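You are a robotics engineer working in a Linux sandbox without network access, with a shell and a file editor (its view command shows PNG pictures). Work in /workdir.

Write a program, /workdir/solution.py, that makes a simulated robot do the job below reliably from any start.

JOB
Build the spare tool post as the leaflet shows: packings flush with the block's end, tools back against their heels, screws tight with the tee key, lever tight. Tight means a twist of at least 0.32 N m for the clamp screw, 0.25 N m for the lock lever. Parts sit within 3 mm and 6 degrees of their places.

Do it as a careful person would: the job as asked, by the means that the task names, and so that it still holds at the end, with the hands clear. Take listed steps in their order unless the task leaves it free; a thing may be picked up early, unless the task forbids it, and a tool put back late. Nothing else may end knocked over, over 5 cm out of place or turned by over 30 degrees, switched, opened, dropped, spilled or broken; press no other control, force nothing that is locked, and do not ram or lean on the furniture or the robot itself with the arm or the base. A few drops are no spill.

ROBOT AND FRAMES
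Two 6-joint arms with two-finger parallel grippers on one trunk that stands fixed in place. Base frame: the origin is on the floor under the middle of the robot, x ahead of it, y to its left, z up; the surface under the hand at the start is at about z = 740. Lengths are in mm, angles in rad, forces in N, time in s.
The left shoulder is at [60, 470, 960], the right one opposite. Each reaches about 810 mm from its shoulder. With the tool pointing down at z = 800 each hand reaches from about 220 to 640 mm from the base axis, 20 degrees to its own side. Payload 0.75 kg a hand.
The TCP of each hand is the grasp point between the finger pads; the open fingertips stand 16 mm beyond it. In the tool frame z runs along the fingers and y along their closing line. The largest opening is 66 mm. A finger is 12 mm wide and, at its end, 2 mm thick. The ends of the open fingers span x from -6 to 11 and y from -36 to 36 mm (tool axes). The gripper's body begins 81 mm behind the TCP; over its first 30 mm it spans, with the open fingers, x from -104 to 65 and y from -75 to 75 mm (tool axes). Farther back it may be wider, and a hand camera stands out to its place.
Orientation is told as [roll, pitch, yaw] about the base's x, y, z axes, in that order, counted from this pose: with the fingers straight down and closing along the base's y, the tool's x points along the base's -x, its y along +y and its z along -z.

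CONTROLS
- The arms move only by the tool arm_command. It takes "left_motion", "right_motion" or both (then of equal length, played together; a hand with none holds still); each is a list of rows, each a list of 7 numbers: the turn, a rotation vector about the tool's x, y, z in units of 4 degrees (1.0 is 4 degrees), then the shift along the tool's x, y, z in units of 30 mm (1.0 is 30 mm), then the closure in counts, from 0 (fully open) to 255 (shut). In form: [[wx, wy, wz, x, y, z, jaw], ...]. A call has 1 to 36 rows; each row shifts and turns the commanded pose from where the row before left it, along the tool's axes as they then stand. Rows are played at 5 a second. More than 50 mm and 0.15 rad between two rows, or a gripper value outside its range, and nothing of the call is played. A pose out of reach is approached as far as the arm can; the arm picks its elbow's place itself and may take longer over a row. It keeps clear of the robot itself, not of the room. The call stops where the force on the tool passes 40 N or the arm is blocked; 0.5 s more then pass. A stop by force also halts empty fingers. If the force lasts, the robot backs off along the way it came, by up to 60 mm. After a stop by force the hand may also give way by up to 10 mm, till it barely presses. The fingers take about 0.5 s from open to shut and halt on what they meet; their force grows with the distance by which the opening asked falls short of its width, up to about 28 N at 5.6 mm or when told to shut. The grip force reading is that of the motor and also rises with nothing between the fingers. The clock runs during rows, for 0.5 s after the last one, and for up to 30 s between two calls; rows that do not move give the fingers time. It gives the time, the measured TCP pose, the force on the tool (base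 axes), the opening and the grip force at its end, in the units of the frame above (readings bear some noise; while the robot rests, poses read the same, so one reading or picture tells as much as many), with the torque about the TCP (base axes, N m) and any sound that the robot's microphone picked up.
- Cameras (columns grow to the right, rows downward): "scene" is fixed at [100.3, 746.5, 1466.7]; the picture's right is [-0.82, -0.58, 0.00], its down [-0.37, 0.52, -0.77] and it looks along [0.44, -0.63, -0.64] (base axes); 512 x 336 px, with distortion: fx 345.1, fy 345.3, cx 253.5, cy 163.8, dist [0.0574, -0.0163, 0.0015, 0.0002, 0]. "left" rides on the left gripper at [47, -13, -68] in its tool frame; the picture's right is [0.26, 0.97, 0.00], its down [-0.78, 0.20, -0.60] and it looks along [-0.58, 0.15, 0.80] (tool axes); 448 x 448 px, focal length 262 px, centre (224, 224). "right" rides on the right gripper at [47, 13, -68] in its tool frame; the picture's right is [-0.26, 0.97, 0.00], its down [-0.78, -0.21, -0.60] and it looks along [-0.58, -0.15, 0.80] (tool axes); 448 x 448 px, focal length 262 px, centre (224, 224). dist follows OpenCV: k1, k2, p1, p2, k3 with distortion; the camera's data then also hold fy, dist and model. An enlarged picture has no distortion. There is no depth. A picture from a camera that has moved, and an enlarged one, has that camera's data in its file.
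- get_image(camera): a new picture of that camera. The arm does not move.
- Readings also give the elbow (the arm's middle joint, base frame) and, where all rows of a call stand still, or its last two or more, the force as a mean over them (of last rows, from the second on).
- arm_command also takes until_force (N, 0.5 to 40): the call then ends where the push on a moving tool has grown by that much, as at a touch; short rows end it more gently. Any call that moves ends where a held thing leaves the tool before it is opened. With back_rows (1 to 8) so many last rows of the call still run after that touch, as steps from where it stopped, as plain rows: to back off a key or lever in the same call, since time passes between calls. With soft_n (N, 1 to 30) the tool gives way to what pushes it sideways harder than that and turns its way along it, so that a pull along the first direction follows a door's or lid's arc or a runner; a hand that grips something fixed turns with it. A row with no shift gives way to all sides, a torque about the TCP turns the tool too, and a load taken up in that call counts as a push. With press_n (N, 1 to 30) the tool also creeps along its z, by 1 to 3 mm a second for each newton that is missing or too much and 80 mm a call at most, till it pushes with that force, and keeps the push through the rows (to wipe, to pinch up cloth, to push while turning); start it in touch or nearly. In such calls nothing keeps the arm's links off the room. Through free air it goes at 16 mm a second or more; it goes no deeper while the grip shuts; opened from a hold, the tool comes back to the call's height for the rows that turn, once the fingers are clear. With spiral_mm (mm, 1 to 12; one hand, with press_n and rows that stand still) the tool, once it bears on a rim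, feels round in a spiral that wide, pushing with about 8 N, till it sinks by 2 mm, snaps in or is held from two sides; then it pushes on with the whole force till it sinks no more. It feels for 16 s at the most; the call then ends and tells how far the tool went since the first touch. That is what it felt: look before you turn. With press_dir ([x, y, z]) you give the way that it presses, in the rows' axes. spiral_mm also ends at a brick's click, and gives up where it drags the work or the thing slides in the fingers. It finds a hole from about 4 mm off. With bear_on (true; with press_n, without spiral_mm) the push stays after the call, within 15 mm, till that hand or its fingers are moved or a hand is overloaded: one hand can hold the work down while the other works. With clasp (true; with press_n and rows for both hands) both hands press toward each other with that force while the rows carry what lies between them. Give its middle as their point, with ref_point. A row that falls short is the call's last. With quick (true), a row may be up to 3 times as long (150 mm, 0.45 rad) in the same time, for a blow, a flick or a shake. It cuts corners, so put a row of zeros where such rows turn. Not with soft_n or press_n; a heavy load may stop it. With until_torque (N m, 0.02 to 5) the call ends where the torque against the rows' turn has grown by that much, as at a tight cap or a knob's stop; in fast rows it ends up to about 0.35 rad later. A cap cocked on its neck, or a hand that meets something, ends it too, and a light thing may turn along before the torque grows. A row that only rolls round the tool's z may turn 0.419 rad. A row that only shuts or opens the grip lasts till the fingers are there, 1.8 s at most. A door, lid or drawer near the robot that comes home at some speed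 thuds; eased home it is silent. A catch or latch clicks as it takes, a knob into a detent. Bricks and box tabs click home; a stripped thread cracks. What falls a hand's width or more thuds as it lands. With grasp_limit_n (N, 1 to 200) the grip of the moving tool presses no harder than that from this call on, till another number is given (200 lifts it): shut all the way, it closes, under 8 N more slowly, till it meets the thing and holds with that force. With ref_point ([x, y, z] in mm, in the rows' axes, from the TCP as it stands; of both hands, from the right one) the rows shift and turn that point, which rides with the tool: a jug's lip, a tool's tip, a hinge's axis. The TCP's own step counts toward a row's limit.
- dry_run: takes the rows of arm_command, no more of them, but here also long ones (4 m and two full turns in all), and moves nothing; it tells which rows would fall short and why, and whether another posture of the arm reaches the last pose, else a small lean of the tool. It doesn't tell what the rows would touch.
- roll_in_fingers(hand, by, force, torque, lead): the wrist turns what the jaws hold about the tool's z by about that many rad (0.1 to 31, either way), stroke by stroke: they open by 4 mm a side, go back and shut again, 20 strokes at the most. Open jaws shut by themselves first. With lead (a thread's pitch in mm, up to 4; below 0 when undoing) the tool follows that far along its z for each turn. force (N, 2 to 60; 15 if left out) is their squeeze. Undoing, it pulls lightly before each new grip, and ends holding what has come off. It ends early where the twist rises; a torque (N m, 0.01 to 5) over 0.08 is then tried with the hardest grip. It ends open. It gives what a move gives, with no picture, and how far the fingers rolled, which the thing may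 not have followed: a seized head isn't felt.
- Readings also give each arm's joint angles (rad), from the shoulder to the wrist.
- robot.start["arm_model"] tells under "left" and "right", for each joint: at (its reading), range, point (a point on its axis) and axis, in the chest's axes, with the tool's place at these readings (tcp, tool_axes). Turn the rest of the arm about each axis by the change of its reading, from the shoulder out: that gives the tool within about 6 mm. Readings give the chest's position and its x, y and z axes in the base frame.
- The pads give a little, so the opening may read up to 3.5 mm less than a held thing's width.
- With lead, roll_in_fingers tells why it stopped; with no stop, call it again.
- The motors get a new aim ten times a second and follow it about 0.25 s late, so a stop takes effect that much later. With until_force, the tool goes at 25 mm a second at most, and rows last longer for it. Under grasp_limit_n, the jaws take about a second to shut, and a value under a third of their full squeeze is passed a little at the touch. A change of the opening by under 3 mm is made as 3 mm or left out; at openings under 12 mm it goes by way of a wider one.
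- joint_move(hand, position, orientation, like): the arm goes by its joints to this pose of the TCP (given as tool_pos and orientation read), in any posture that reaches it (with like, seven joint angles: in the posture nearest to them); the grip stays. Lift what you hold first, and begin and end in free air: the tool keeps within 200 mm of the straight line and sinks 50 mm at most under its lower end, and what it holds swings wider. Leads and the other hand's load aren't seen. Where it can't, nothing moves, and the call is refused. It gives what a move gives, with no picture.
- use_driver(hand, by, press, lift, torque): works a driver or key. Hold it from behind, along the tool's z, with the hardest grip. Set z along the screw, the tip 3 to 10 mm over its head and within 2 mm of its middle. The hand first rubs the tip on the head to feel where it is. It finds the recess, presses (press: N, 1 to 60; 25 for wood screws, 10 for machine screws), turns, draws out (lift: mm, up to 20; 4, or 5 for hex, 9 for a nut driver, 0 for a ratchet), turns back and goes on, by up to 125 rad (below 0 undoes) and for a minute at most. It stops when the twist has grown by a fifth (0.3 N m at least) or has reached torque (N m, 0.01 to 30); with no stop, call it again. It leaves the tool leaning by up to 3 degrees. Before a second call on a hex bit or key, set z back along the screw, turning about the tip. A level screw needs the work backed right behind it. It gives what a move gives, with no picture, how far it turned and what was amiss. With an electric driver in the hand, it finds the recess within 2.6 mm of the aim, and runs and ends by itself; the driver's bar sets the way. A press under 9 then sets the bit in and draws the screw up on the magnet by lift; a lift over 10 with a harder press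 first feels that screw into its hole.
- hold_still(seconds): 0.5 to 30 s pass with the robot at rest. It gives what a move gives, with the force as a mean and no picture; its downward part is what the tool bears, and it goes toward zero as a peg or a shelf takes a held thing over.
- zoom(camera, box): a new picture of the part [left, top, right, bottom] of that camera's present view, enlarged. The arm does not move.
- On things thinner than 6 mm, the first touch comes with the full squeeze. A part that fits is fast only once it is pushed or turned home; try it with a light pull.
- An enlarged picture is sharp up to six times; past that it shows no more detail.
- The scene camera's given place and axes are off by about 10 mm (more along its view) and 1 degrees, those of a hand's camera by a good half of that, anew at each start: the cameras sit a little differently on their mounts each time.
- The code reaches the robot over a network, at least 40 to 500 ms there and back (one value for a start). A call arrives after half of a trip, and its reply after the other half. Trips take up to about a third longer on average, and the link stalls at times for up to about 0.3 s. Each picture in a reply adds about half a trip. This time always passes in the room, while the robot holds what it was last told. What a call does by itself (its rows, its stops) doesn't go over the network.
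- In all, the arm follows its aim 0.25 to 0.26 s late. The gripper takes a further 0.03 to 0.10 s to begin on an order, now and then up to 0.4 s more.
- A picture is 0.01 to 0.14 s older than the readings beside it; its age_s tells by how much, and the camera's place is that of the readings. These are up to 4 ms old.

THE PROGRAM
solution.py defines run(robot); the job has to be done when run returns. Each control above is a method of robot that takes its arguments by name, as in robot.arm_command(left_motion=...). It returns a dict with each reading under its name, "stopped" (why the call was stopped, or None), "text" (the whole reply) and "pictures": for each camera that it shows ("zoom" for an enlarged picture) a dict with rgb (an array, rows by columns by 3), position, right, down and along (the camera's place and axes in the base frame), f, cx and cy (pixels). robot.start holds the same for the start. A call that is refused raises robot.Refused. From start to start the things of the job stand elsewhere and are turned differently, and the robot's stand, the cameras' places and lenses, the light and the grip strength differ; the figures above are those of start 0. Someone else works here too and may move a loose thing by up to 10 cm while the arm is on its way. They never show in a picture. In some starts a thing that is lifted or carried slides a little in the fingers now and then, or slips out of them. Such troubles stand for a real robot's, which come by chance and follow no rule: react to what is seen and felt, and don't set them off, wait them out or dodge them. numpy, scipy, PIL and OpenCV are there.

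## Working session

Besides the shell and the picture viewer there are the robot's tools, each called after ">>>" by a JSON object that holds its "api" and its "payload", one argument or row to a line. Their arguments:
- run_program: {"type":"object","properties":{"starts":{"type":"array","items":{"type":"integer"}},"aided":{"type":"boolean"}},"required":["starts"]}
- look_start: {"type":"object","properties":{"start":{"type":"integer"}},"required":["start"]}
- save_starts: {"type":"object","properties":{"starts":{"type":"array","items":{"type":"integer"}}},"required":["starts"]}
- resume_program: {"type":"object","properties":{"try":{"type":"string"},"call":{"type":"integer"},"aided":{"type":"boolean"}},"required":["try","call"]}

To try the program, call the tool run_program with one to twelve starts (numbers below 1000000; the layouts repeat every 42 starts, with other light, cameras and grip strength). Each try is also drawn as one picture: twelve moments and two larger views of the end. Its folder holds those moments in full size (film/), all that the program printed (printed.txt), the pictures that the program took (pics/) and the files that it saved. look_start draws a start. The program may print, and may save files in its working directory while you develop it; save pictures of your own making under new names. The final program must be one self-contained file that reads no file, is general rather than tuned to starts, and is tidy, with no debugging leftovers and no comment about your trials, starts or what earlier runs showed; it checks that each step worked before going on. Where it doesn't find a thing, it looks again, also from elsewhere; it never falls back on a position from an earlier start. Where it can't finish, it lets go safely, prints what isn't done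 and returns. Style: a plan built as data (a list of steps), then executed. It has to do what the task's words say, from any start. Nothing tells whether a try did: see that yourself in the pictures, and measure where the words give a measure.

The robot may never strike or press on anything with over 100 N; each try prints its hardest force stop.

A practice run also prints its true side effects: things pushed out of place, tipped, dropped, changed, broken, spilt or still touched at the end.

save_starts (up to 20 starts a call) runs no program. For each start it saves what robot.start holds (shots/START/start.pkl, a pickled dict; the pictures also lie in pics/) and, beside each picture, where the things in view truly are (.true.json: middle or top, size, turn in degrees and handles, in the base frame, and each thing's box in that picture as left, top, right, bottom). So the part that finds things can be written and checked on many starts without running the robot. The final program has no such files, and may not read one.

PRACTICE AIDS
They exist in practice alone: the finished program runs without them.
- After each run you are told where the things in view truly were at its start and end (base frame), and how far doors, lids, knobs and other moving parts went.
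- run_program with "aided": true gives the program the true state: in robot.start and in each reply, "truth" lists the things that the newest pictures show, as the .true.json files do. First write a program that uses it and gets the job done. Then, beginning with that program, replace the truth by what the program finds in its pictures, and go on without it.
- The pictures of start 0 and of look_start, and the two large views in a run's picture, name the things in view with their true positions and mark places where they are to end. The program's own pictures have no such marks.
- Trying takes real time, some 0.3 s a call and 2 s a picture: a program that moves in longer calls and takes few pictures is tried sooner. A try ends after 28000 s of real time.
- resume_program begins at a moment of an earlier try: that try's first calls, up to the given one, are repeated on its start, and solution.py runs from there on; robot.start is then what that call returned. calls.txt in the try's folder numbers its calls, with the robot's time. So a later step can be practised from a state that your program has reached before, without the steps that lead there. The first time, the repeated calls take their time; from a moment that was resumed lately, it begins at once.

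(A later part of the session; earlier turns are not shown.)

```bash
cd /workdir; cat src/7_grasp.py src/8_handle.py
```

```text
# ---------------------------------------------------------------- grasps, and how to get a thing from here to there

def flipped(poses, height):
    return poses + [T @ at(z=height) @ rx(np.pi) for T in poses]


SYMMETRIES = {'sleeve': flipped(turns(24), 48), 'ring': flipped(turns(1), 8), 'collar': flipped(turns(24), 28),
              'washer': flipped(turns(24), 5), 'screw': turns(36), 'key': turns(2), 'block': turns(2)}

# Where a kind of thing may be pinched: the pose of the pinch (closing along its y), its width, and its cost.
PINCHES = {
    'sleeve': [(at(z=34), 18, 0)],
    'ring': [(T @ at(z=z), 54, z - 5) for T in turns(24)[:12] for z in (5, 7)],
    'block': [(at(z=36), 56, 0.3), (rz(QUARTER) @ at(z=32), 52, 0)],
    'packing': [(at(-35, 0, z), 12, 0) for z in (7, 10)] + [(at(x, 0, z), 12, z - 3) for x in (0, 33) for z in (3, 4, 5, 5.5, 6)]
               + [(at(-35.5, 0, 12.5) @ rz(QUARTER), 7, 2)],
    'tool': [(at(x, 0, z), 12, abs(x) / 60) for x, z in ((-40.5, 10.5), (0, 7), (32, 7))]
            + [(at(z=6) @ rx(k * QUARTER) @ at(x, 0, 1.5), 12, 1) for k in (1, 2, 3) for x in (-30, 20)],
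    'screw': [(at(z=26), 13, 0)],
    'collar': [(at(z=19), 24, 0)],
    'washer': [(at(z=z), 28, z - 2.5) for z in (2.5, 3.5, 4.5)],
    'lever': [(T @ at(z=z), 30, 0) for T in turns(24)[:12] for z in (8, 19)]
             + [(HANDLE @ at(x) @ rx(a), 8.8, 12 + 8 * np.sin(a)) for x in (20, 40) for a in np.arange(12) * 15 * DEG],
    'key': [(at(z=98), 14, 0)] + [(T @ at(z=z), 6, 0) for T in turns(6)[:3] for z in (20, 50)]
           + [(T @ at(20, y, 97.7) @ rx(QUARTER), 16.5, 2) for T in turns(2) for y in (-3, 3)],
}
DEPTHS = {'key': 7, 'lever': 6}
RESTS = {'lever': (0, 1, 2), 'packing': (0, 1, 2), 'washer': [1]}
STOPOVERS = {'block': (1, 2), 'tool': [1], 'packing': [7]}
SPARE, WIDE, LOOK = 10.0, 42.0, 45.0
LIFT = at(z=22), at(z=45)


@functools.lru_cache(None)
def grasps(kind):
    """Tool poses in the thing's frame, with their widths and costs."""
    skin, found = SHAPES[kind].skin[0], []
    for (pinch, width, cost), flip, k in itertools.product(PINCHES[kind], turns(2), range(48)):
        G = pinch @ flip @ ry(k * np.pi / 24) @ at(z=DEPTHS.get(kind, 2)) @ at(*-TIP)
        gaps = (gripper_shape(width + 2).distance(apply(inv(G @ at(z=-back)), skin[::2])).min() for back in (0, 20))
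        if G[2, 2] < (0.2 if kind in ('sleeve', 'ring', 'collar', 'washer', 'key') else 0.85) and all(gap > 0 for gap in gaps):
            found.append((G, width, cost))
    return [np.array(column) for column in zip(*found)]


def strain(arm, way):
    """How awkward a run of tool poses is for an arm, which is least exact when stretched; infinite if it cannot."""
    way = np.array(way)
    costs, downward = np.full(way.shape[1:-2], np.inf), (way[..., 2, 2] < -0.3).all(0)
    if downward.any():
        T = way[:, downward].reshape(-1, 4, 4)
        leeway, q = arm.leeway(T).reshape(len(way), -1), inverse(arm.side, T).reshape(len(way), -1, 6)
        stretch = (1.3 / q[..., 2]) ** 4 + 30 * np.maximum(q[..., 1] - 1.02, 0)
        cost = np.where(leeway > 0.03, (0.3 / (abs(leeway) + 0.1)) ** 2 + stretch, np.inf)
        costs[downward] = np.where(np.ptp(q, axis=0).max(1) < 2.8, cost.max(0), np.inf)
    return costs


def overreach(arm, kind, tools):
    """How much nearer a thing must come before the shoulder can lift it, for one tool pose or many."""
    hand, load = (length((tools @ at(*point))[..., :2, 3] - shoulder(arm.side)[:2]) for point in (-100 * Z, TIP))
    moment = ARM_WEIGHT * hand + WEIGHTS.get(kind, 0) * load
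    return (moment > 1.05 * LIFTING_MOMENT) * (moment - LIFTING_MOMENT) / (ARM_WEIGHT + WEIGHTS.get(kind, 0))


def skewed(tools, skew):
    """Tool poses turned about the vertical through their tips.  A light thing that is pinched so turns to fit."""
    turned = rz(skew) @ tools @ at(*TIP)
    turned[..., 3] = (tools @ at(*TIP))[..., 3]
    return turned @ at(*-TIP)


def opening_for(width, skew=0.0):
    return np.minimum(OPEN, width / np.cos(skew) + SPARE + 16 * abs(np.tan(skew)))


class Stance:
    """All the ways to hold a thing at one pose and through the motions in way: costs by arm, symmetry and grasp."""

    def __init__(self, cell, thing, T, way=LIFT, symmetries=None, skew=0.0, riders=()):
        self.cell, self.thing, self.way, self.skew, self.riders = cell, thing, way, skew, riders
        G, self.widths, costs = grasps(thing.kind)
        self.places = T @ np.array(symmetries or SYMMETRIES.get(thing.kind, turns(1)))
        self.tools, self.openings = skewed(self.places[:, None] @ G, skew), opening_for(self.widths, skew)
        lowest = (self.tools[..., 2, :3] @ gripper_shape(0).corners.T).min(2) + self.tools[..., 2, 3]
        lowest -= abs(self.tools[..., 2, 1]) * self.openings / 2
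        above = lowest - min(TABLE, apply(T, thing.shape.corners)[:, 2].min()) > 0.7
        self.costs = np.full((2, *above.shape), np.inf)
        for cost, arm in zip(self.costs, cell.arms):
            tools = self.tools[above]
            moved = [tools, tools @ at(z=-LOOK)] + [motion @ tools for motion in way]
            cost[above] = strain(arm, moved) + (costs + 0 * above)[above] / 2
            cost[above] += (way is LIFT) * overreach(arm, thing.kind, tools) / 6
        self.checked = set()

    def check(self, a, g):
        """Charges the best way with this arm and grasp for its closeness to other things, if that is not done yet."""
        s = self.costs[a, :, g].argmin()
        if (a, s, g) in self.checked:
            return True
        self.checked.add((a, s, g))
        T, points = self.tools[s, g], self.cell.obstacles(self.thing, *self.riders)
        loose = self.openings[g]
        poses = [(loose, T @ at(z=-back)) for back in (0, 15, 30)] + [(max(loose, WIDE), T @ at(z=-LOOK))]
        poses += [(self.widths[g], motion @ T) for motion in self.way]
        free = min(room(gripper_shape(round(opening)), U, points, floor=False) for opening, U in poses)
        self.costs[a, s, g] += 6 / (free + 0.5) if free > 0.8 else np.inf
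        return False

    def verified(self):
        """The checked cost of each arm and grasp."""
        for a, g in np.argwhere(self.costs.min(1) < np.inf):
            while self.costs[a, :, g].min() < np.inf and not self.check(a, g):
                pass
        return self.costs.min(1)

    def choice(self, a, g):
        return self.places[self.costs[a, :, g].argmin()]

    def is_possible(self, extra=0.0):
        """Checks the cheapest ways, with these extra costs, until one stands."""
        while (total := self.costs.min(1) + extra).min() < np.inf:
            if self.check(*np.unravel_index(total.argmin(), total.shape)):
                return True
        return False

    def best(self, extra=0.0):
        """The cheapest arm and grasp."""
        if not self.is_possible(extra):
            raise Unreachable(f'no hand can get at the {self.thing.kind}')
        return np.unravel_index((self.costs.min(1) + extra).argmin(), self.costs[:, 0].shape)


def free_spots(cell, thing):
    """Places on the table with room for a thing: one that suits each arm, and three that both reach."""
    corners = apply(LIES[thing.kind][0], thing.shape.corners)
    free = KDTree(cell.obstacles(thing)[:, :2]).query(cell.table[:, :2])[0] - length(corners[:, :2]).max()
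    reach, spots = np.array([length(cell.table - shoulder(side)) for side in SIDES]), []
    cramped = 5 * np.maximum(60 - free, 0) + 5 * np.maximum(90 - cell.margins, 0) + 2000 * (free < 12)
    for cost in (*abs(reach - 420), *[reach.max(0)] * 3):
        taken = np.any([length(cell.table - spot) < 100 for spot in spots], 0)
        spots.append(cell.table[(cost + cramped + 500 * taken).argmin()])
    return spots


def resting_poses(cell, thing, lies=None):
    """Poses at which a thing may be set down."""
    lies = lies or [LIES[thing.kind][k] for k in RESTS.get(thing.kind, [0])]
    return [at(*spot) @ T @ lie for spot in free_spots(cell, thing) for lie in lies
            for T in turns(1 if is_round(thing.kind) and lean(lie) < 0.1 else 12)]


def cheapest_chain(start, goals, stops, limit):
    """The first leg of the cheapest way to a goal, by up to three stops: arm, grasp and the stance to reach."""
    stances = goals + stops
    best = np.array([stance.costs.min(1) for stance in stances])
    while True:
        to_go = [np.where(np.arange(len(stances)) < len(goals), 0, np.inf)]
        for _ in range(3):
            holding = (best + to_go[-1][:, None, None]).min(0)
            to_go.append(np.where(to_go[0] == 0, 0, (best + holding).min((1, 2)) + 8))
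        here, chain = start, []
        for remaining in to_go[::-1]:
            sums = here.costs.min(1) + best + remaining[:, None, None]
            if sums.min() > limit:
                return None
            k, a, g = np.unravel_index(sums.argmin(), sums.shape)
            chain.append((here, stances[k], a, g))
            here = stances[k]
            if k < len(goals):
                break
        if all([stance.check(a, g) for *ends, a, g in chain for stance in ends]):
            _, end, a, g = chain[0]
            return a, g, end
        for _, stance, *_ in chain:
            best[stances.index(stance)] = stance.costs.min(1)


def plan_transfer(cell, thing, goals):
    """How to begin taking a thing to one of the goals: its stance, the arm, the grasp and the stance to reach.

    A thing that has to be pinched far askew is first set down somewhere else.
    """
    start = Stance(cell, thing, thing.pose)
    if leg := cheapest_chain(start, goals, [], 12):
        return start, *leg
    stops = [Stance(cell, thing, T) for T in resting_poses(cell, thing)]
    if thing.kind in cell.fallen and thing.kind in STOPOVERS:
        lies = [resting(thing.kind, pose(thing.pose)), *[LIES[thing.kind][k] for k in STOPOVERS[thing.kind]]]
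        for T in resting_poses(cell, thing, lies):
            stops.append(Stance(cell, thing, T))
            stops[-1].costs += 6
    for skew in (0, 14, -14, 28, -28, 42, -42, 56, -56, 70, -70):
        start = Stance(cell, thing, thing.pose, skew=skew * DEG) if skew else start
        ends = (goals, stops) if abs(skew) < 30 else (stops, [])
        if leg := cheapest_chain(start, *ends, 45 + 30 * (thing.kind in cell.fallen)):
            return start, *leg
    raise Trouble(f'there is no way to take the {thing.kind} to its place')


# ---------------------------------------------------------------- taking, gauging and putting

def close_on(cell, arm, thing, T, g, skew=0.0):
    """Shuts the fingers on a thing that is at T, with its grasp g."""
    G, width = (column[g] for column in grasps(thing.kind)[:2])
    opening = opening_for(width, skew)
    cell.travel(arm, skewed(T @ G, skew) @ at(z=-LOOK), max(WIDE, opening), thing is not arm.twin.held)
    view = cell.aimed(cell.view(arm, apply(T, thing.shape.corners), 1.4), thing)
    fits = [refine(thing.shape, start, belief((0.7, 0.7, 3), (2, 2, 1)), [view], pivot=apply(start, thing.shape.middle))
            for start in (T, view.slid(thing.shape, T, 4 * view.scale(T[:3, 3]), level=True))]
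    fit = max(fits, key=lambda f: f.score + view.overlap(thing.shape, f.pose))
    if fit.score < 0.3:
        raise Trouble(f'the {thing.kind} is not where it was')
    thing.pose, tool = fit.pose, skewed(fit.pose @ G, skew)
    arm.grip(opening)
    for back in (7, 0):
        arm.glide(tool @ at(z=-back), step=8)
        arm.settle(tool @ at(z=-back), sideways=1.2, height=1.0)
    arm.grip(0, grasp_limit_n=200)
    if skew:
        arm.grip(0)
    arm.held, arm.grasp, arm.width, thing.in_hand = thing, g, width, inv(G)
    arm.check_hold()


def draw_near(cell, arm, distance):
    """Drags the held thing over the table, so much nearer to the shoulder."""
    points, toward = cell.obstacles(), arm.azimuth(arm.pose[:3, 3]) + np.pi
    ends = [at(*apply(rz(toward + aside), distance / np.cos(aside) * X)) @ arm.pose
            for aside in np.array([0, 25, -25, 50, -50]) * DEG]
    end = max(ends, key=lambda end: min(2, *[arm.clearance(at(z=4) @ T, arm.opening, points) for T in between(arm.pose, end)]))
    arm.glide(end, step=6, free=False)


def take(cell, stance, a, g):
    """Lifts a thing out of its stance, and off the stud if it is on it."""
    arm, thing = cell.arms[a], stance.thing
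    close_on(cell, arm, thing, stance.choice(a, g), g, stance.skew)
    if cell.on_stud(thing):
        arm.glide(levelled(thing.pose) @ inv(thing.in_hand), free=False)
    elif distance := overreach(arm, thing.kind, arm.pose):
        draw_near(cell, arm, distance)
    threaded = cell.slide.pose[2, 3] + STUD_TOP - apply(thing.pose, thing.shape.corners)[:, 2].min()
    arm.way_out = at(z=max(45, cell.on_stud(thing) * (threaded + 10))) @ arm.pose
    arm.glide(arm.way_out, step=8, free=False)
    arm.check_hold()
    return arm


def let_go(arm, back=LOOK):
    if arm.held is not arm.twin.held:
        arm.held.pose = arm.pose @ arm.held.in_hand
    arm.held = None
    T = arm.pose
    arm.queue(arm.aim(arm.q, 0))
    arm.grip(opening_for(arm.width))
    arm.glide(T @ at(z=-back), step=8, free=False)


def find_in_hand(arm, views):
    """Measures how the held thing sits between the fingers, where it may have turned or slid."""
    thing, best = arm.held, None
    arm.check_hold()
    for turn, slide in ((at(), 0), (at(), 5), (ry(0.2), 0), (ry(-0.2), 0), (at(), 10), (ry(0.4), 0), (ry(-0.4), 0),
                        (rz(0.2), 0), (rz(-0.2), 0)):
        start = at(z=-slide) @ arm.pose @ about(TIP, turn) @ thing.in_hand
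        prior = belief((2, 6, 2), (3, 1.5, 3), arm.pose)
        fit = refine(thing.shape, start, prior, views, (10, 7, 5, 3, 2, 1.3, 1), apply(arm.pose, TIP))
        best = fit if best is None or fit.score > best.score + 0.08 else best
        if best.score > 0.6:
            break
    if best.score < 0.34:
        raise Trouble(f'the {thing.kind} is not seen in the fingers')
    thing.pose, thing.in_hand = best.pose, inv(arm.pose) @ best.pose


def set_down(cell, arm, T):
    thing = arm.held
    cell.travel(arm, at(z=30) @ T @ inv(thing.in_hand))
    find_in_hand(arm, [cell.aimed(cell.view(arm, apply(arm.pose @ thing.in_hand, thing.shape.corners), 1.5), thing)])
    for height in (6, -1):
        arm.glide(at(z=height) @ T @ inv(thing.in_hand), step=6, free=height > 0)
    let_go(arm)
    thing.pose = T


def move_aside(cell, thing):
    """Sets a loose thing down on a free part of the table."""
    start, a, g, end = plan_transfer(cell, thing, [Stance(cell, thing, T) for T in resting_poses(cell, thing)])
    set_down(cell, take(cell, start, a, g), end.choice(a, g))


def covering(cell, thing):
    """A loose part that lies on this thing, or None."""
    for other in cell.standing(thing):
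        if other.kind in PINCHES and not other.mounted and other.middle[2] > thing.middle[2] + 2:
            if room(thing.shape, thing.pose, apply(other.pose, other.shape.skin[0]), floor=False) < 2.5:
< truncated lines 300-403 >
...     taken = sums.argmin()
                passes.append((self.place(*(g, taken)[::1 - 2 * a]), taken))
                a, g = 1 - a, taken
            if all(T is not None for T, _ in passes):
                return first, passes


def plan_relay(cell, thing, firsts, lasts):
    """How to get from a first to a last hold on a thing, by costs for each arm and grasp; as in Relay.chain."""
    if (totals := firsts + lasts).min() < firsts.min() + lasts.min() + 9:
        return np.unravel_index(totals.argmin(), totals.shape), []
    return Relay(cell, thing).chain(firsts, lasts)


def hand_over(cell, giver, T, g):
    """Passes the held thing, at the pose T, to the other hand."""
    taker, thing = giver.twin, giver.held
    cell.travel(giver, T @ inv(thing.in_hand))
    close_on(cell, taker, thing, giver.pose @ thing.in_hand, g)
    let_go(giver, 70)
    taker.check_hold()
    return taker


def watch(cell, arm, points):
    """Brings the other hand's camera to where it sees these points, across this hand's line of sight."""
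    other, centre, options = arm.twin, points.mean(0), []
    sight = unit((centre - (arm.pose @ arm.lens)[:3, 3])[:2])
    blockers = [(gripper_shape(round(arm.opening)), arm.pose)] + [(t.shape, t.pose) for t in cell.things if t.mounted]
    near = max(230, length(centre - shoulder(other.side)) - 540)
    poses = [other.looking(centre, distance, other.azimuth(centre) + swing * DEG, tilt * DEG, pixel=(0, -0.36))
             for distance, swing, tilt in itertools.product((near, near + 60), range(-75, 76, 15), (25, 40, 55))]
    for k, T in enumerate([other.pose] + poses):
        camera = T @ other.lens
        eye, (x, y, z) = camera[:3, 3], apply(inv(camera), centre)
        if other.leeway(T) > 0.03 and abs(x) < 0.3 * z and -0.55 * z < y < -0.2 * z and z < near + 70:
            hidden = np.any([shape.hides(apply(inv(U), eye), apply(inv(U), points)) for shape, U in blockers], 0).mean()
            ray = unit(centre - eye)
            cost = 3 * hidden + 1.5 * (unit(ray[:2]) @ sight) ** 2 + 2 * (ray[2] + 0.5) ** 2 + z / 500 - 0.3 * (k == 0)
            options.append((cost, k, T))
    for _, k, T in sorted(options):
        if k == 0 and other.jaw == 0:
            return
        if cell.apart(other, other.joints(T)) > 35 and room(gripper_shape(66), T, cell.obstacles()) > 20:
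            cell.open_jaw(other, OPEN)
            way = cell.free_way(other, other.joints(T))
            if way and min(cell.apart(other, q) for q in way) > 15:
                return other.arrive(way)
    raise Unreachable('the other hand finds no place to watch from')


def anchor(cell, views, base):
    """Corrects each view's camera so that the base is seen where it is known to be."""
    for view in views:
        cell.aimed(view, base)
        start = base.pose if base.mounted else view.slid(base.shape, base.pose, 14 * view.scale(view.target))
        fit = refine(base.shape, start, belief(0.3, 1.5), [view], (8, 5, 3, 2, 1.3, 1), view.target)
        if fit.score > 0.3 and fit.points > 15:
            view.camera = base.pose @ inv(fit.pose) @ view.camera


def remeasure(cell, views, thing, guesses=()):
    """Fits a thing anew, from its last pose and from the guesses; tells whether it was seen clearly."""
    views, tilt = [cell.aimed(view, thing) for view in views], 3 if cell.on_stud(thing) and not thing.mounted else 0.7
    fits = [refine(thing.shape, T, belief((tilt, tilt, 3), (2, 2, 1.5)), views, (10, 7, 5, 3, 2, 1.3, 1),
                   apply(T, thing.shape.middle)) for T in (thing.pose, *guesses)]
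    fits = [fit for fit in fits if fit.score > 0.4 and shows_colours(views, thing.shape, fit.pose)]
    if fits:
        cell.move(thing, max(fits, key=lambda f: f.score).pose)
    return bool(fits)


def gauge(cell, arm, thing, base, guesses=()):
    """Measures a thing against its base with both cameras, and returns their views."""
    held = thing is arm.held
    skin = thing.shape.skin[0]
    points = apply(arm.pose @ thing.in_hand if held else thing.pose, skin[length(skin) < 70])
    watch(cell, arm, points[::len(points) // 24])
    ground = cell.slide if base.mounted else base
    around = apply(ground.pose, 36 * circle(8) if base.mounted else base.shape.corners)
    points = np.concatenate([points, around, *[apply(T, thing.shape.corners) for T in guesses]])
    views = [cell.view(a, points, 1.1) for a in cell.arms]
    for view in views:
        view.target = points.mean(0)
    anchor(cell, views, ground)
    if base is not ground and remeasure(cell, views, base):
        anchor(cell, views, base)
    if held:
        find_in_hand(arm, [cell.aimed(view, thing) for view in views])
    elif not remeasure(cell, views, thing, guesses):
        raise Missing(f'the {thing.kind} is not seen in its place')
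    return views


def examine(cell, thing, base, guesses=()):
    """Brings both cameras to a thing on the post and measures it.  If it is gone, it no longer counts as fitted."""
    arm = cell.nearest_arm(thing.middle + 5 * (thing.middle - cell.slide.pose[:3, 3]) * Y)
    for swing in (0, 0.5, -0.5):
        if cell.look_from_above(arm, thing.middle, 200, swing, 30):
            with contextlib.suppress(Missing):
                return gauge(cell, arm, thing, base, guesses)
    cell.unfit(thing)
    raise Missing(f'the {thing.kind} is not on the post')


def can_bring(cell, arm, T):
    """Tells whether the hand still has reach and room, with the thing at T as it now sits in the fingers."""
    goal = T @ inv(arm.held.in_hand)
    return arm.leeway(goal) > -0.08 and room(gripper_shape(round(arm.width)), goal, cell.obstacles()) > -4


def bring(cell, arm, T, **tolerances):
    """Moves the held thing to a pose through free air, taking most care of its origin."""
    goal = T @ inv(arm.held.in_hand)
    if not can_bring(cell, arm, T):
        raise Trouble(f'the {arm.held.kind} sits too askew in the fingers')
    if length(gap(goal, arm.pose) * [50, 50, 50, 1, 1, 1]) > 5:
        arm.glide(goal, step=8)
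    arm.settle(goal, arm.held.in_hand[:3, 3], **tolerances)


def shift(cell, thing, motion, riders=()):
    """Takes hold of a thing on the post and moves it a little, with whatever rides on it."""
    stance = Stance(cell, thing, thing.pose, [motion], turns(1), riders=riders)
    a, g = stance.best(np.where(stance.widths < 10 * len(riders), np.inf, 0))
    arm = cell.arms[a]
    close_on(cell, arm, thing, thing.pose, g)
    arm.glide(motion @ arm.pose, step=2, free=False)
    let_go(arm)
    return arm


def feel_in(arm, T):
    """Presses the held thing down from a pose, and rubs it round; tells whether it has sunk there and slides on."""
    def sinks(way):
        arm.glide(*[U @ inv(arm.held.in_hand) for U in way], step=3, free=False)
        say('   entry', gap(way[-1], arm.pose @ arm.held.in_hand)[3:], FT(arm)[0])
        return (arm.pose @ arm.held.in_hand)[2, 3] < way[-1][2, 3] + 6

    pressed = nudge(T, 12 * arm.yielding(arm.held.in_hand[:3, 3]))
    return (sinks([T, pressed]) or sinks([at(*aside) @ pressed for aside in 1.6 * circle(12)])) and sinks([at(z=-18) @ T])


def line_up(cell, arm, base, aim, slack):
    """Brings the held thing to the pose aim(), by what the cameras show."""
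    for _ in range(4):
        gauge(cell, arm, arm.held, base)
        off = gap(aim(), arm.held.pose)
        bring(cell, arm, aim(), height=0.8)
        say('   lined', arm.held.kind, off[:3] / DEG, off[3:], 'left', gap(aim(), arm.pose @ arm.held.in_hand)[3:])
        if (abs(off) < np.multiply(slack, [DEG] * 3 + [1] * 3)).all():
            return


def thread_on(cell, thing, seat, hovers):
    """Lowers a part over the stud onto its seat, lining it up at each of the hovering heights."""
    arm, seat = fetch(cell, thing, lambda t: [Stance(cell, t, seat, [at(z=h) for h in (hovers[-1] / 2, *hovers)])])
    thing, above = arm.held, at(z=hovers[0] + 6) @ seat
    cell.travel(arm, above @ inv(thing.in_hand))
    for hover, below in zip(hovers, [*hovers[1:], 0]):
        for x, y, _ in apply(rz(arm.azimuth(seat[:3, 3])), [0 * X, *-1.2 * circle(4), 0 * X]):
            line_up(cell, arm, cell.slide, lambda: at(x, y, hover) @ seat, (3, 3, 3, 3, 3, 20))
            arm.way_out = above @ inv(thing.in_hand)
            if feel_in(arm, at(x, y, hover - 3) @ seat):
                break
        else:
            raise Trouble(f'the {thing.kind} does not go on')
        arm.glide(at(z=below + 2 * (below > 0)) @ seat @ inv(thing.in_hand), step=6, free=False)
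    gauge(cell, arm, thing, cell.slide)
    say('   seated', G(thing.pose, seat), FT(arm)[0])
    if thing.pose[2, 3] > seat[2, 3] + 4:
        wiggle = [at(z=-4) @ seat @ rz(turn * DEG) @ inv(thing.in_hand) for turn in (0, 5, -5, 10, -10, 0)]
        arm.glide(*wiggle, step=3, turn=0.04, free=False)
    let_go(arm)
    gauge(cell, arm, thing, cell.slide, [seat])
    say('   released', G(thing.pose, seat), tr(thing.kind, thing.middle))
    return thing


def easiest(cell, thing, ways, opening, margin=2.0):
    """Of several ways, each a list of tool poses, the one that an arm takes most easily; and that arm."""
    points = cell.obstacles(thing)
    costs = [(float(strain(arm, way)), a, k) for a, arm in enumerate(cell.arms) for k, way in enumerate(ways)]
    for cost, a, k in sorted(costs):
        if cost < np.inf and all(room(gripper_shape(opening), T, points) > margin for T in ways[k]):
            return cell.arms[a], k
    raise Unreachable(f'no hand can get at the {thing.kind}')


def place_in_slot(cell, kind, slot):
    """Where a packing belongs, or a tool against the heel of its packing: x is toward the tool's tip, y outward."""
    place = cell.block.pose @ PACKING_PLACES[slot]
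    if kind == 'packing':
        return place
    return place @ at(apply(inv(place), cell.fitted['packing', slot].pose[:3, 3])[0]) @ ON_PACKING


def swung_out(cell, kind, slot):
    """The poses of a part that has swung out of its slot, about either corner of the block's web."""
    web = cell.block.pose @ turns(2)[slot]
    return [about(apply(web, (-26 * way, 14.5, 0)), rz(way * angle * DEG)) @ cell.fitted[kind, slot].pose
            for way in (1, -1) for angle in (6, 12, 19)]


def slide_in(cell, kind, slot, entry, end, lift):
    """Brings a packing or a tool into its slot from the side.  It enters, and ends, so far ahead of its place."""
    def seat(x, y, z):
        return place_in_slot(cell, kind, slot) @ at(x, y, z)

    def mouth():
        """Where a tool enters with the most room for itself and the fingers, between the heel and the block."""
        points, hand = cell.obstacles(), gripper_shape(round(arm.width))
        return entry if kind == 'packing' else max(np.arange(2, 7, 0.5), key=lambda x: min(
            x, *[room(hand, seat(x, y, lift) @ inv(thing.in_hand), points) for y in (1, 5, 9, 13)]))

    outward = [at(y=y * (1, -1)[slot]) for y in (13, 26)]
    arm, _ = fetch(cell, locate(cell, kind), lambda t: [Stance(cell, t, seat(entry, 0, lift), outward)])
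    thing = arm.held
    cell.travel(arm, seat(entry, 28, lift + 3) @ inv(thing.in_hand))
    for _ in range(3):
        line_up(cell, arm, cell.block, lambda: seat(mouth(), 17, lift), (3, 1.2, 2, 3, 20, 2))
        ahead = mouth()
        for y in (14.5, 11, 7.5, 4, 1):
            bring(cell, arm, seat(ahead, y, lift), height=0.6, tries=3, free=False)
            say('      step', ahead, y, G(arm.pose @ thing.in_hand, seat(ahead, y, lift)))
            if length(gap(arm.pose @ thing.in_hand, seat(ahead, y, lift))[3:]) > 2.5:
                break
        views = gauge(cell, arm, thing, cell.block)
        if kind == 'tool' and not (remeasure(cell, views, cell.fitted['packing', slot], swung_out(cell, 'packing', slot))
                                   and abs(misplacement(cell, 'packing', slot)[2]) < 5 * DEG):
            break
        say('   inside', G(thing.pose, seat(ahead, 1, lift)))
        if length(gap(seat(ahead, 1, lift), thing.pose)[3:]) < 4:
            bring(cell, arm, seat(end, 0.2, lift / 2), tries=3, free=False)
            arm.glide(seat(end, 0.2, -0.7) @ inv(thing.in_hand), step=2, free=False)
            thing.mounted, cell.fitted[kind, slot] = True, thing
            return let_go(arm)
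        arm.glide(at(y=(1, -1)[slot] * 12) @ arm.pose, step=3, free=False)
    raise Trouble(f'the {kind} does not go into its slot')


def push_flush(cell, packing, short):
    """Pushes a packing on with one fingertip until the other one meets the block's end."""
    ways = [[cell.block.pose @ at(-26 - back, -15, 12.4) @ tool_axes(0, tilt * DEG) @ at(2.1, 0, -16)
             for back in (short + 12, short + 4, 3)] for tilt in range(35, 70, 5)]
    arm, k = easiest(cell, packing, ways, 14)
    cell.travel(arm, ways[k][0], 14)
    before = cell.block.pose
    gauge(cell, arm, packing, cell.block)
    _, near, end = cell.block.pose @ inv(before) @ ways[k]
    arm.glide(near, step=5)
    arm.settle(near, height=0.6)
    arm.glide(at(4) @ end, step=2.5, free=False)
    arm.glide(at(-20, 0, 15) @ end, free=False)
    return arm


def misplacement(cell, kind, slot):
    """How far a part lies ahead of its place in a slot, how far outward and how it is turned; and the worst of these."""
    turn, ahead, outward = gap(inv(place_in_slot(cell, kind, slot)) @ cell.fitted[kind, slot].pose, np.eye(4))[2:5]
    ahead = max(ahead, 0) if kind == 'tool' else ahead
    say('   off', kind, slot, np.array([ahead, outward, turn / DEG]), parts())
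    return ahead, outward, turn, max(abs(ahead), 0.75 * abs(outward), abs(turn) / (2.3 * DEG))


def set_right(cell, slot, slack):
    """Measures the packing and the tool in a slot, and moves them until they are in their places."""
    things = [cell.fitted[kind, slot] for kind in ('tool', 'packing') if (kind, slot) in cell.fitted]
    views = examine(cell, things[0], cell.block, swung_out(cell, things[0].kind, slot))
    for _ in range(5):
        if len(things) > 1 and not remeasure(cell, views, things[1]):
            examine(cell, things[1], cell.block, swung_out(cell, 'packing', slot))
        thing = next((t for t in things if misplacement(cell, t.kind, slot)[3] > slack), None)
        if thing is None:
            return
        (ahead, outward, turn, worst), place = misplacement(cell, thing.kind, slot), place_in_slot(cell, thing.kind, slot)
        try:
            if slot == 1 and ahead > slack and len(things) == 1:
                arm = push_flush(cell, thing, ahead)
            else:
                arm = shift(cell, thing, place @ inv(place @ at(ahead, outward) @ rz(turn)), things[:things.index(thing)])
        except Unreachable:
            if worst < 2.9:
                return
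            raise
        place = place_in_slot(cell, things[0].kind, slot)
        views = gauge(cell, arm, things[0], cell.block, [place @ at(x * np.sign(ahead)) for x in np.arange(0, abs(ahead), 3)])
        slack += 0.3
    raise Trouble('the parts in the slot do not come to their places')
```

```bash
cd /workdir; cat src/9_turn.py
```

```text
# ---------------------------------------------------------------- screws

AJAR = 20


def start_thread(cell, kind, number, base, hole, lead_in, rub=0.0):
    """Stands a screw or the lever in the plain mouth of its thread, and gives it a part of a turn.

    Where the mouth is too short to see that by, the part is rubbed round so wide, and tried with a light pull.
    """
    mouth, angles = base.pose @ at(*hole - lead_in * Z), np.arange(5) * 12 * DEG

    def by_its_head(part):
        stance = Stance(cell, part, mouth, [at(z=16), *swept(mouth, angles[1:3])], turns(36))
        stance.costs[..., stance.widths < 10] = np.inf
        return [stance]

    def over(height):
        return base.pose @ at(*hole + height * Z) @ turn

    def free(U):
        near = arm.leeway(U) > -0.04 and abs(arm.joints(U) - arm.q).max() < 1.5
        return near and room(gripper_shape(round(arm.width + SPARE)), U, cell.obstacles()) > 0.8

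    def depth():
        gauge(cell, arm, thing, base)
        say('   in', G(thing.pose, over(0)), tr(kind, thing.middle, 40), FT(arm)[0])
        return -apply(inv(over(0)), thing.pose[:3, 3])[2]

    def has_caught():
        arm.glide(at(z=10) @ arm.pose, step=2, free=False)
        return depth() > 0

    arm, T = fetch(cell, locate(cell, kind), by_its_head)
    thing, turn, pressed = arm.held, pose(inv(base.pose) @ T), -lead_in - 2 - 2 * rub
    cell.travel(arm, over(16) @ inv(thing.in_hand))
    for _ in range(8):
        gauge(cell, arm, thing, base)
        off = gap(over(3), thing.pose)
        say('   over', off[:3] / DEG, off[3:])
        bring(cell, arm, over(3))
        if length(off[3:5]) > 2.5 or length(off[:3]) > 3 * DEG:
            continue
        for height in (-2, -lead_in - 1):
            arm.glide(over(height) @ inv(thing.in_hand), step=2, free=False)
            arm.settle(over(height) @ inv(thing.in_hand), thing.in_hand[:3, 3], 0.8, 1.6, tries=2, free=False)
        if rub:
            arm.glide(*[at(*aside) @ over(pressed) @ inv(thing.in_hand) for aside in (*rub * circle(8), 0 * X)], free=False)
        if rub or depth() > 0.55 * lead_in:
            way = [over(pressed) @ rz(-angle) @ inv(thing.in_hand) for angle in angles]
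            if can_bring(cell, arm, over(pressed)):
                arm.glide(way[0], *itertools.takewhile(free, way[1:]), free=False)
            if not rub or has_caught():
                thing.mounted, cell.fitted[kind, number] = True, thing
                let_go(arm, 20)
                thing.pose = pose(levelled(thing.pose), over(-lead_in)[:3, 3])
                gauge(cell, arm, thing, base)
                say('   started', G(thing.pose, over(0)), tr(kind, thing.middle, 40))
                return
            if free(over(pressed) @ rz(angles[1]) @ inv(thing.in_hand)):
                turn = turn @ rz(angles[1])
        bring(cell, arm, over(5))
    raise Trouble(f'the {kind} does not go onto its thread')


def plan_strokes(cell, screw, head, sinking):
    """The arm, the tool pose at the start of the best stroke of the wrist round a head, and that stroke's angle."""
    rolls, points, best = np.arange(-160, 161, 10) * DEG, cell.obstacles(screw), (0, None)
    points = points[(length(points - head) < 190) & (points[:, 2] > head[2] - 22)]
    for tilt, arm, swing in itertools.product(np.arange(5, 46, 5) * DEG, cell.arms, np.arange(-60, 61, 20) * DEG):
        T, worth = at(*head) @ tool_axes(arm.azimuth(head) + swing, tilt) @ at(z=-12.5), 1 - tilt / 2
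        if 0.1 * worth < best[0] or arm.leeway(T) < 0.05 or arm.joints(T)[2] < 0.85:
            continue
        rolled = T @ np.array([rz(roll) for roll in rolls])
        fine = (arm.leeway(rolled) > 0.05) & (abs(rolled[:, 2, 1]) < 0.58)
        for z in (-sinking, 0):
            fine[fine] = [room(gripper_shape(AJAR), at(z=z) @ U, points) > 2.8 for U in rolled[fine]]
        turned = np.unwrap(heading(rolled[:, :3, 1].T))
        for first, span in itertools.product(range(len(rolls)), range(2, 15)):
            gain = (turned[first] - turned[min(first + span, len(rolls) - 1)]) / (span + 12) * worth
            if gain > best[0] and first + span < len(rolls) and fine[first:first + span + 1].all():
                best = gain, (arm, rolled[first], rolls[span] - rolls[0])
    if best[1] is None:
        raise Trouble('no hand can turn the screw')
    return best[1]


def twirl(cell, screw, head, sinking, more):
    """Turns a head with strokes of the wrist while it sinks by so much, and on for some more mm of thread."""
    arm, T, span = plan_strokes(cell, screw, head, sinking)
    say('   strokes', arm.side, round(180 - lean(T) / DEG), round(span / DEG), arm.joints(T))
    cell.travel(arm, T @ rz(span / 2) @ at(z=-40), AJAR)
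    arm.glide(T @ rz(span / 2) @ at(z=-8), step=8)
    arm.settle(T @ rz(span / 2), 12.5 * Z, 0.7, 1.0)
    arm.roll(-span / 2)
    arm.send()
    for sunk in np.arange(0, sinking + more, 0.75 * span * PITCH / (2 * np.pi)):
        start = at(z=-min(sunk, sinking)) @ T
        arm.settle(start, 12.5 * Z, 0.9, 1.0, tries=2)
        for opening, angle in ((0, span), (AJAR, -span)):
            arm.set_jaw(opening)
            arm.queue(arm.command)
            arm.roll(angle)
        try:
            arm.send(grasp_limit_n=8)
        except Slip:
            arm.grip(AJAR)
            arm.glide(start)
    arm.glide(arm.pose @ at(z=-40), free=False)
    return arm


def run_down(cell, screw, hole):
    """Turns a screw with the fingers until it stands on the tool."""
    block, last = cell.block, False
    for _ in range(10):
        left = apply(inv(block.pose), screw.pose[:3, 3])[2] - hole[2] + SCREW_TRAVEL
        say('   ran', round(left, 2), tr('screw', screw.middle), parts())
        if last and left < 0.45:
            return
        last = left < 2
        sinking = max(left, 0) if last else 0.58 * left
        head = apply(block.pose, hole + (27 - SCREW_TRAVEL + max(left, 0)) * Z)
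        arm = twirl(cell, screw, head, sinking, 0.6 * last)
        gauge(cell, arm, screw, block, [screw.pose @ at(z=-sinking * k) for k in (0.5, 1)])
    raise Trouble('the screw does not run down')


# ---------------------------------------------------------------- the key

SOCKET = Shape().line(*3.53 * circle(6), 3.53 * X)
HEAD_TOP = (30 - SCREW_TRAVEL) * Z
SEARCH = np.concatenate([[0 * X], circle(6), 1.7 * circle(12)[1::2], 2 * circle(6), 2.8 * circle(18)])
SCREW_TWIST, PRIED, BACKLASH = 0.9, 2.0, 12 * DEG


def find_socket(cell, number):
    """Notes how the hexagon in a screw's head is turned in the block, by a look from above."""
    block, hole = cell.block, SCREW_HOLES[number]
    top = apply(block.pose, hole + HEAD_TOP)
    for arm in cell.arms:
        if arm.held:
            cell.travel(arm, cell.home(arm))
    arm, earlier = cell.nearest_arm(top), []
    for swing in (0, 0.6, -0.6, 0.3, -0.3):
        if cell.look_from_above(arm, top, 170, swing):
            view = cell.view(arm, np.concatenate([apply(block.pose, block.shape.corners), [top]]), 1.0)
            view.target = top
            anchor(cell, [view], cell.slide)
            if remeasure(cell, [view], block):
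                anchor(cell, [view], block)
            view.blockers = view.hands + [(cell.slide.shape, cell.slide.pose)]
            starts = [view.slid(SOCKET, block.pose @ at(*hole + HEAD_TOP) @ rz(a * DEG), 12) for a in range(0, 60, 5)]
            fit = max((refine(SOCKET, T, belief((0.1, 0.1, 5), 0.5), [view], (5, 3, 2, 1.3, 1)) for T in starts),
                      key=lambda f: f.score)
            say('   socket', round(fit.score, 2), fit.points, P(inv(block.pose) @ fit.pose), ktr(top))
            yaw = heading((inv(block.pose) @ fit.pose)[:3, 0])
            if fit.score > 0.55 and fit.points >= 9:
                if fit.score > 0.77 or any(abs(wrap(yaw - other, 60 * DEG)) < 6 * DEG for other in earlier):
                    cell.sockets[number] = yaw
                    return
                earlier.append(yaw)
    raise Trouble('the socket of the screw is not seen')


def swing(arm, place, G):
    """The widest range of yaws through which an arm can turn the upright key with the grasp G."""
    T = at(*place) @ np.array(turns(72) * 2) @ G
    q = inverse(arm.side, T)
    fine = (arm.leeway(T) > 0.02) & (abs(q - np.roll(q, 1, 0)).max(1) < 0.5)
    runs = np.array(list(itertools.accumulate(fine, lambda n, f: (n + 1) * f, initial=0)))
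    return (runs.argmax() - np.array([runs.max(), 1])) * 5 * DEG


def key_in_hand(cell, costs):
    """Gets the key into a hand, and passes it on until it is held well, by the costs for each arm and grasp."""
    if arm := next((arm for arm in cell.arms if arm.held), None):
        firsts = np.full(costs.shape, np.inf)
        firsts[cell.arms.index(arm), arm.grasp] = 0
        _, passes = plan_relay(cell, arm.held, firsts, costs)
    else:
        key = locate(cell, 'key')
        cell.key_yaw = heading(key.pose[:3, 0]) if cell.key_yaw is None else cell.key_yaw
        start = Stance(cell, key, key.pose, symmetries=turns(1))
        first, passes = plan_relay(cell, key, start.verified(), costs)
        arm = take(cell, start, *first)
    for T, g in passes:
        say('   pass', arm.side, P(T), grasps('key')[1][g], P(grasps('key')[0][g]))
        arm = hand_over(cell, arm, T, g)
    return arm


def turning_costs(cell):
    """Costs for the arms and the grasps on the key's bar, by how far they turn it over all the screws."""
    (G, widths, _), heads = grasps('key'), apply(cell.slide.pose, np.add(SCREW_HOLES, HEAD_TOP + 3 * Z))
    spans = np.zeros((2, len(G)))
    for (a, arm), g in itertools.product(enumerate(cell.arms), np.flatnonzero(widths == 14)):
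        spans[a, g] = min(np.ptp(swing(arm, head, G[g])) for head in heads)
    say('   spans', spans.max(1) / DEG)
    return np.where(spans >= min(spans.max(), 84 * DEG), 30 / np.clip(spans, 0.1, 2.0), np.inf)


def sink(cell, arm, aim, offsets, wiggle, depth):
    """Tries the key's tip in a hole at aim() and all round it; returns the pose from which it sank by so much."""
    for offset in offsets:
        T, grasp = at(*offset) @ aim(), inv(arm.held.in_hand)
        bring(cell, arm, at(z=2.5) @ T, sideways=0.4)
        say('   over', gap(arm.pose @ arm.held.in_hand, T)[3:])
        way, push = [T @ grasp], (depth + 4.2) * arm.yielding(arm.held.in_hand[:3, 3])
        for U in (T @ rz(turn * DEG) for turn in wiggle):
            if arm.leeway(U @ grasp) > -0.04:
                arm.glide(*way, nudge(U, push) @ grasp, step=1.5, free=False)
                say('   peck', offset, G(arm.pose @ arm.held.in_hand, T))
                if (arm.pose @ arm.held.in_hand)[2, 3] < T[2, 3] - depth:
                    return U
                way = []
        draw_out(arm, T @ rz(-6 * DEG), 12 * DEG)


def draw_out(arm, T, easing):
    """Lifts the key out of a socket at T, turning it back so that it comes free."""
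    for low, high in ((0, easing), (easing + 6 * DEG, 0), (-6 * DEG, easing)):
        way = [at(z=z) @ T @ rz(turn) for z, turn in ((-3, low), (3, (low + high) / 2), (10, high), (10, easing / 2))]
        arm.glide(*[U @ inv(arm.held.in_hand) for U in way], step=3, turn=0.05, free=False)
        arm.check_hold()
        if (arm.pose @ arm.held.in_hand)[2, 3] > T[2, 3] + 5:
            return
        say('   stuck', G(arm.pose @ arm.held.in_hand, T))
    raise Trouble('the key sticks in the socket')


def wrench(arm, T, span):
    """Turns the key on from T in small steps, until its twist pries the fingers; tells how far it has come to that."""
    slack, angle, effort = arm.opening, 0.0, 0.0
    while angle < span and effort < 1:
        angle = min(span, angle + (2 if effort > 0.45 else 6) * DEG)
        arm.glide(T @ rz(-angle) @ inv(arm.held.in_hand), free=False)
        effort = max((arm.opening - slack) / PRIED, arm.reply[arm.side + '_ft_torque'][2] / SCREW_TWIST)
        say('      wrench', round(angle / DEG), *FT(arm), arm.opening)
    return effort


def tighten(cell, number):
    """Turns a screw with the key, which is set in anew after each stroke, until the twist is there."""
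    block, head = cell.block, SCREW_HOLES[number] + HEAD_TOP

    def aim():
        gauge(cell, arm, key, block)
        say('   ', G(key.pose, block.pose @ place), ktr(key.pose[:3, 3]))
        return block.pose @ place

    def yaw_of(T):
        return heading((inv(block.pose) @ T)[:3, 0])

    for _ in range(8):
        if number not in cell.sockets:
            find_socket(cell, number)
        arm = key_in_hand(cell, turning_costs(cell))
        key = arm.held
        low, high = swing(arm, apply(block.pose, head), inv(key.in_hand)) - heading(block.pose[:3, 0])
        if high - low < 67 * DEG and length(gap(inv(key.in_hand), grasps('key')[0][arm.grasp])[:3]) > 2.5 * DEG:
            stow_key(cell)
            continue
        high = min(high, (low + high) / 2 + 55 * DEG)
        place = at(*head) @ rz(high - (high - cell.sockets.pop(number)) % (60 * DEG))
        cell.travel(arm, at(z=10) @ block.pose @ place @ inv(key.in_hand))
        T = sink(cell, arm, aim, 1.2 * SEARCH[:13], (0, 7, -7, 15), 2.8)
        if T is None:
            continue
        span = wrap(yaw_of(T) - low - np.pi / 2) + np.pi / 2
        cell.make_room(arm, [arm.joints(T @ rz(-a) @ inv(key.in_hand)) for a in np.linspace(0, span, 8)])
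        effort = wrench(arm, at(z=-7) @ T, span)
        say('   stroke', round(span / DEG), round((high - low) / DEG), round(effort, 2))
        eased = T @ rz(heading((inv(T) @ arm.pose @ key.in_hand)[:3, 0]) + 8 * DEG * min(effort, 1))
        draw_out(arm, eased, BACKLASH)
        if effort >= (1 if high - low > 84 * DEG else 0.58):
            return
        if effort > 0.3:
            cell.sockets[number] = yaw_of(eased) + BACKLASH
    raise Trouble('the screw does not get tight')


def look_past_key(cell, arm, stand, home):
    """Measures the key's block with the camera of the hand that holds the key, from near the key's place."""
    key, points = arm.held, cell.obstacles()
    rim = apply(stand.pose, stand.shape.edges(300 * Z, 8)[0])
    shifts = [at(*far * way + up * Z) for far in (40, 70, 100) for way in circle(12) for up in (45, 80, 130)]
    worth = [(arm.sight(T, rim) - length(shift[:3, 3]) / 500, T) for shift in shifts
             if arm.leeway(T := shift @ home @ inv(key.in_hand)) > 0.03 and arm.clearance(T, arm.opening, points) > 9]
    cell.travel(arm, max(worth, key=lambda option: option[0])[1])
    view = cell.view(arm)
    find_in_hand(arm, [cell.aimed(view, key)])
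    guess = cell.aimed(view, stand).slid(stand.shape, stand.pose, 20, level=True)
    if not remeasure(cell, [view], stand, [guess]):
        raise Trouble('the block of the key is not where it was')
    say('   stand', max(w for w, _ in worth), P(stand.pose), P(guess), P(arm.held.pose), ktr())


def stow_key(cell):
    """Stands the key in its block, turned as it was."""
    stand = locate(cell, 'key block')
    key = next((arm.held for arm in cell.arms if arm.held), None) or locate(cell, 'key')

    def home():
        return at(*apply(stand.pose, 6 * Z)) @ rz(cell.key_yaw)

    def mouth():
        with contextlib.suppress(Unreachable):
            gauge(cell, arm, key, stand)
        say('   ', G(key.pose, at(z=28) @ home()), ktr())
        return at(z=28) @ home()

    arm = key_in_hand(cell, Stance(cell, key, home(), [at(z=15), at(z=45)], turns(1)).verified())
    key = arm.held
    look_past_key(cell, arm, stand, home())
    cell.travel(arm, at(z=38) @ home() @ inv(key.in_hand))
    T = sink(cell, arm, mouth, 1.7 * SEARCH, (0, 6, 0), 6.5)
    if T is None:
        raise Trouble('the key does not go into its block')
    arm.glide(at(z=-28) @ T @ inv(key.in_hand), step=4, free=False)
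    say('   down', G(arm.pose @ arm.held.in_hand, home()))
    if (arm.pose @ key.in_hand)[2, 3] > home()[2, 3] + 10:
        raise Trouble('the key does not go down in its block')
    let_go(arm)
    if not cell.inspect(key) or length(key.middle - apply(home(), key.shape.middle)) > 18:
        raise Trouble('the key does not stand in its block')


def square_block(cell):
    """Turns the block, which the key has swung against its pin, back to the middle of its play."""
    block = cell.block
    examine(cell, cell.fitted['tool', 0], block)
    for tries_left in reversed(range(4)):
        before, yaw = block.pose, heading((inv(cell.slide.pose) @ block.pose)[:3, 0])
        say('   yaw', yaw / DEG, parts())
        if abs(yaw) < (2 if tries_left else 5) * DEG:
            return
        arm = shift(cell, block, *swept(block.pose, [1.2 * yaw]))
        block.pose = before
        cell.move(block, before @ rz(-yaw))
        gauge(cell, arm, block, cell.slide, [before])
    raise Trouble('the block does not stand square')


# ---------------------------------------------------------------- the lever

LEVER_PITCH, LEVER_LEAD_IN, LEVER_SEAT = 1.5, 4.0, 83.6
LEVER_TWIST, LEVER_PRIED, LEVER_LAG = 0.85, 3.0, 16.0


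def crank(cell, lever, count):
    """Pushes the handle round with the shut fingers, for so many turns at most; tells whether it has resisted."""
    here = inv(cell.slide.pose) @ lever.pose
    first, height = heading(here[:3, 0]) + 55 * DEG, here[2, 3]

    def pin(axes, angle):
        sunk = max(LEVER_SEAT, height - LEVER_PITCH * angle / (2 * np.pi))
        return at(*apply(cell.slide.pose @ rz(first - angle), (48, 0, sunk + 34.5))) @ axes @ at(-2, 0, 2)

    azimuths = {arm: arm.azimuth(cell.slide.pose[:3, 3]) for arm in cell.arms}
    options = [(arm, tool_axes(azimuths[arm], tilt * DEG), tilt) for arm in cell.arms for tilt in range(5, 60, 5)]
    cost, arm, axes = min(((strain(arm, [pin(axes, a) for a in np.arange(12) * 30 * DEG]) + tilt / 12, arm, axes)
                           for arm, axes, tilt in options), key=lambda option: option[0])
    if cost == np.inf:
        raise Trouble('no hand can push the lever round')
    cell.travel(arm, pin(axes, 0) @ at(z=-45), 0)
    angles = np.arange(0, 2 * np.pi * count + 55 * DEG, 9 * DEG)
    cell.make_room(arm, [arm.joints(pin(axes, a)) for a in angles[:40:2]])
    arm.glide(pin(axes, 0), step=8)
    quick = 1 + 2 * max(0, int(20 * (height - LEVER_SEAT - 1.3) / LEVER_PITCH))
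    for way in [angles[:quick:2], *angles[quick:, None]]:
        arm.follow([arm.joints(pin(axes, a)) for a in way], free=False)
        lag = gap(pin(axes, way[-1]), arm.pose)[3:]
        say('      crank', round(way[-1] / DEG), lag)
        if resisted := length(lag) > 12 or length(lag) * length(arm.reply[arm.side + '_contact_force'][:2]) > 70:
            break
    arm.glide(arm.pose @ at(z=-50), free=False)
    sunk = max(LEVER_SEAT, height - LEVER_PITCH * way[-1] / (2 * np.pi))
    lever.pose = cell.slide.pose @ at(z=sunk) @ rz(first - way[-1])
    gauge(cell, arm, lever, cell.slide, [lever.pose @ turn for turn in turns(18)] + [lever.pose @ at(z=height - sunk)])
    say('   cranked', P(inv(cell.slide.pose) @ lever.pose), tr('lever', lever.middle, 60))
    return resisted


def run_lever_down(cell, lever):
    resisted = False
    for _ in range(6):
        left = apply(inv(cell.slide.pose), lever.pose[:3, 3])[2] - LEVER_SEAT
        if left < (1.6 if resisted else 0.7):
            return
        resisted = crank(cell, lever, (left + 0.4) / LEVER_PITCH)
    raise Trouble('the lever does not run down')


def pull_lever(cell, lever):
    """Takes the handle and pulls it round; tells whether it has resisted so that it pries the fingers or holds the arm."""
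    by_handle = np.where((grasps('lever')[0] @ at(*TIP))[:, 0, 3] > 38, 0, np.inf)
    stances = {span: Stance(cell, lever, lever.pose, swept(lever.pose, np.linspace(0, span * DEG, 5)))
               for span in (96, 72, 48, 24)}
    span = min(stances, key=lambda span: (stances[span].costs + by_handle).min() + 400 / span)
    a, g = stances[span].best(by_handle)
    arm, angle, effort = cell.arms[a], 0, 0.0
    close_on(cell, arm, lever, lever.pose, g)
    T, slack = lever.pose, arm.opening
    cell.make_room(arm, [arm.joints(motion @ arm.pose) for motion in stances[span].way])
    while angle < span and effort < 1:
        angle += 4 if effort > 0.3 else 8
        goal = T @ rz(-angle * DEG) @ inv(lever.in_hand)
        arm.glide(goal, free=False)
        lag, felt = length(gap(goal, arm.pose)[3:5]), arm.twist_about(T[:3, 3])
        effort = max((arm.opening - slack) / LEVER_PRIED, lag / LEVER_LAG, min(felt / LEVER_TWIST, lag / 3.5))
        say('      pull', angle, round(effort, 2), round(felt, 2), G(goal, arm.pose), *FT(arm), arm.opening)
    let_go(arm)
    lever.pose = T @ rz(-angle * DEG)
    gauge(cell, arm, lever, cell.slide, [lever.pose @ rz(back * DEG) for back in range(10, angle + 10, 10)])
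    say('   pulled', P(inv(cell.slide.pose) @ lever.pose), tr('lever', lever.middle, 60))
    return effort >= 1
```

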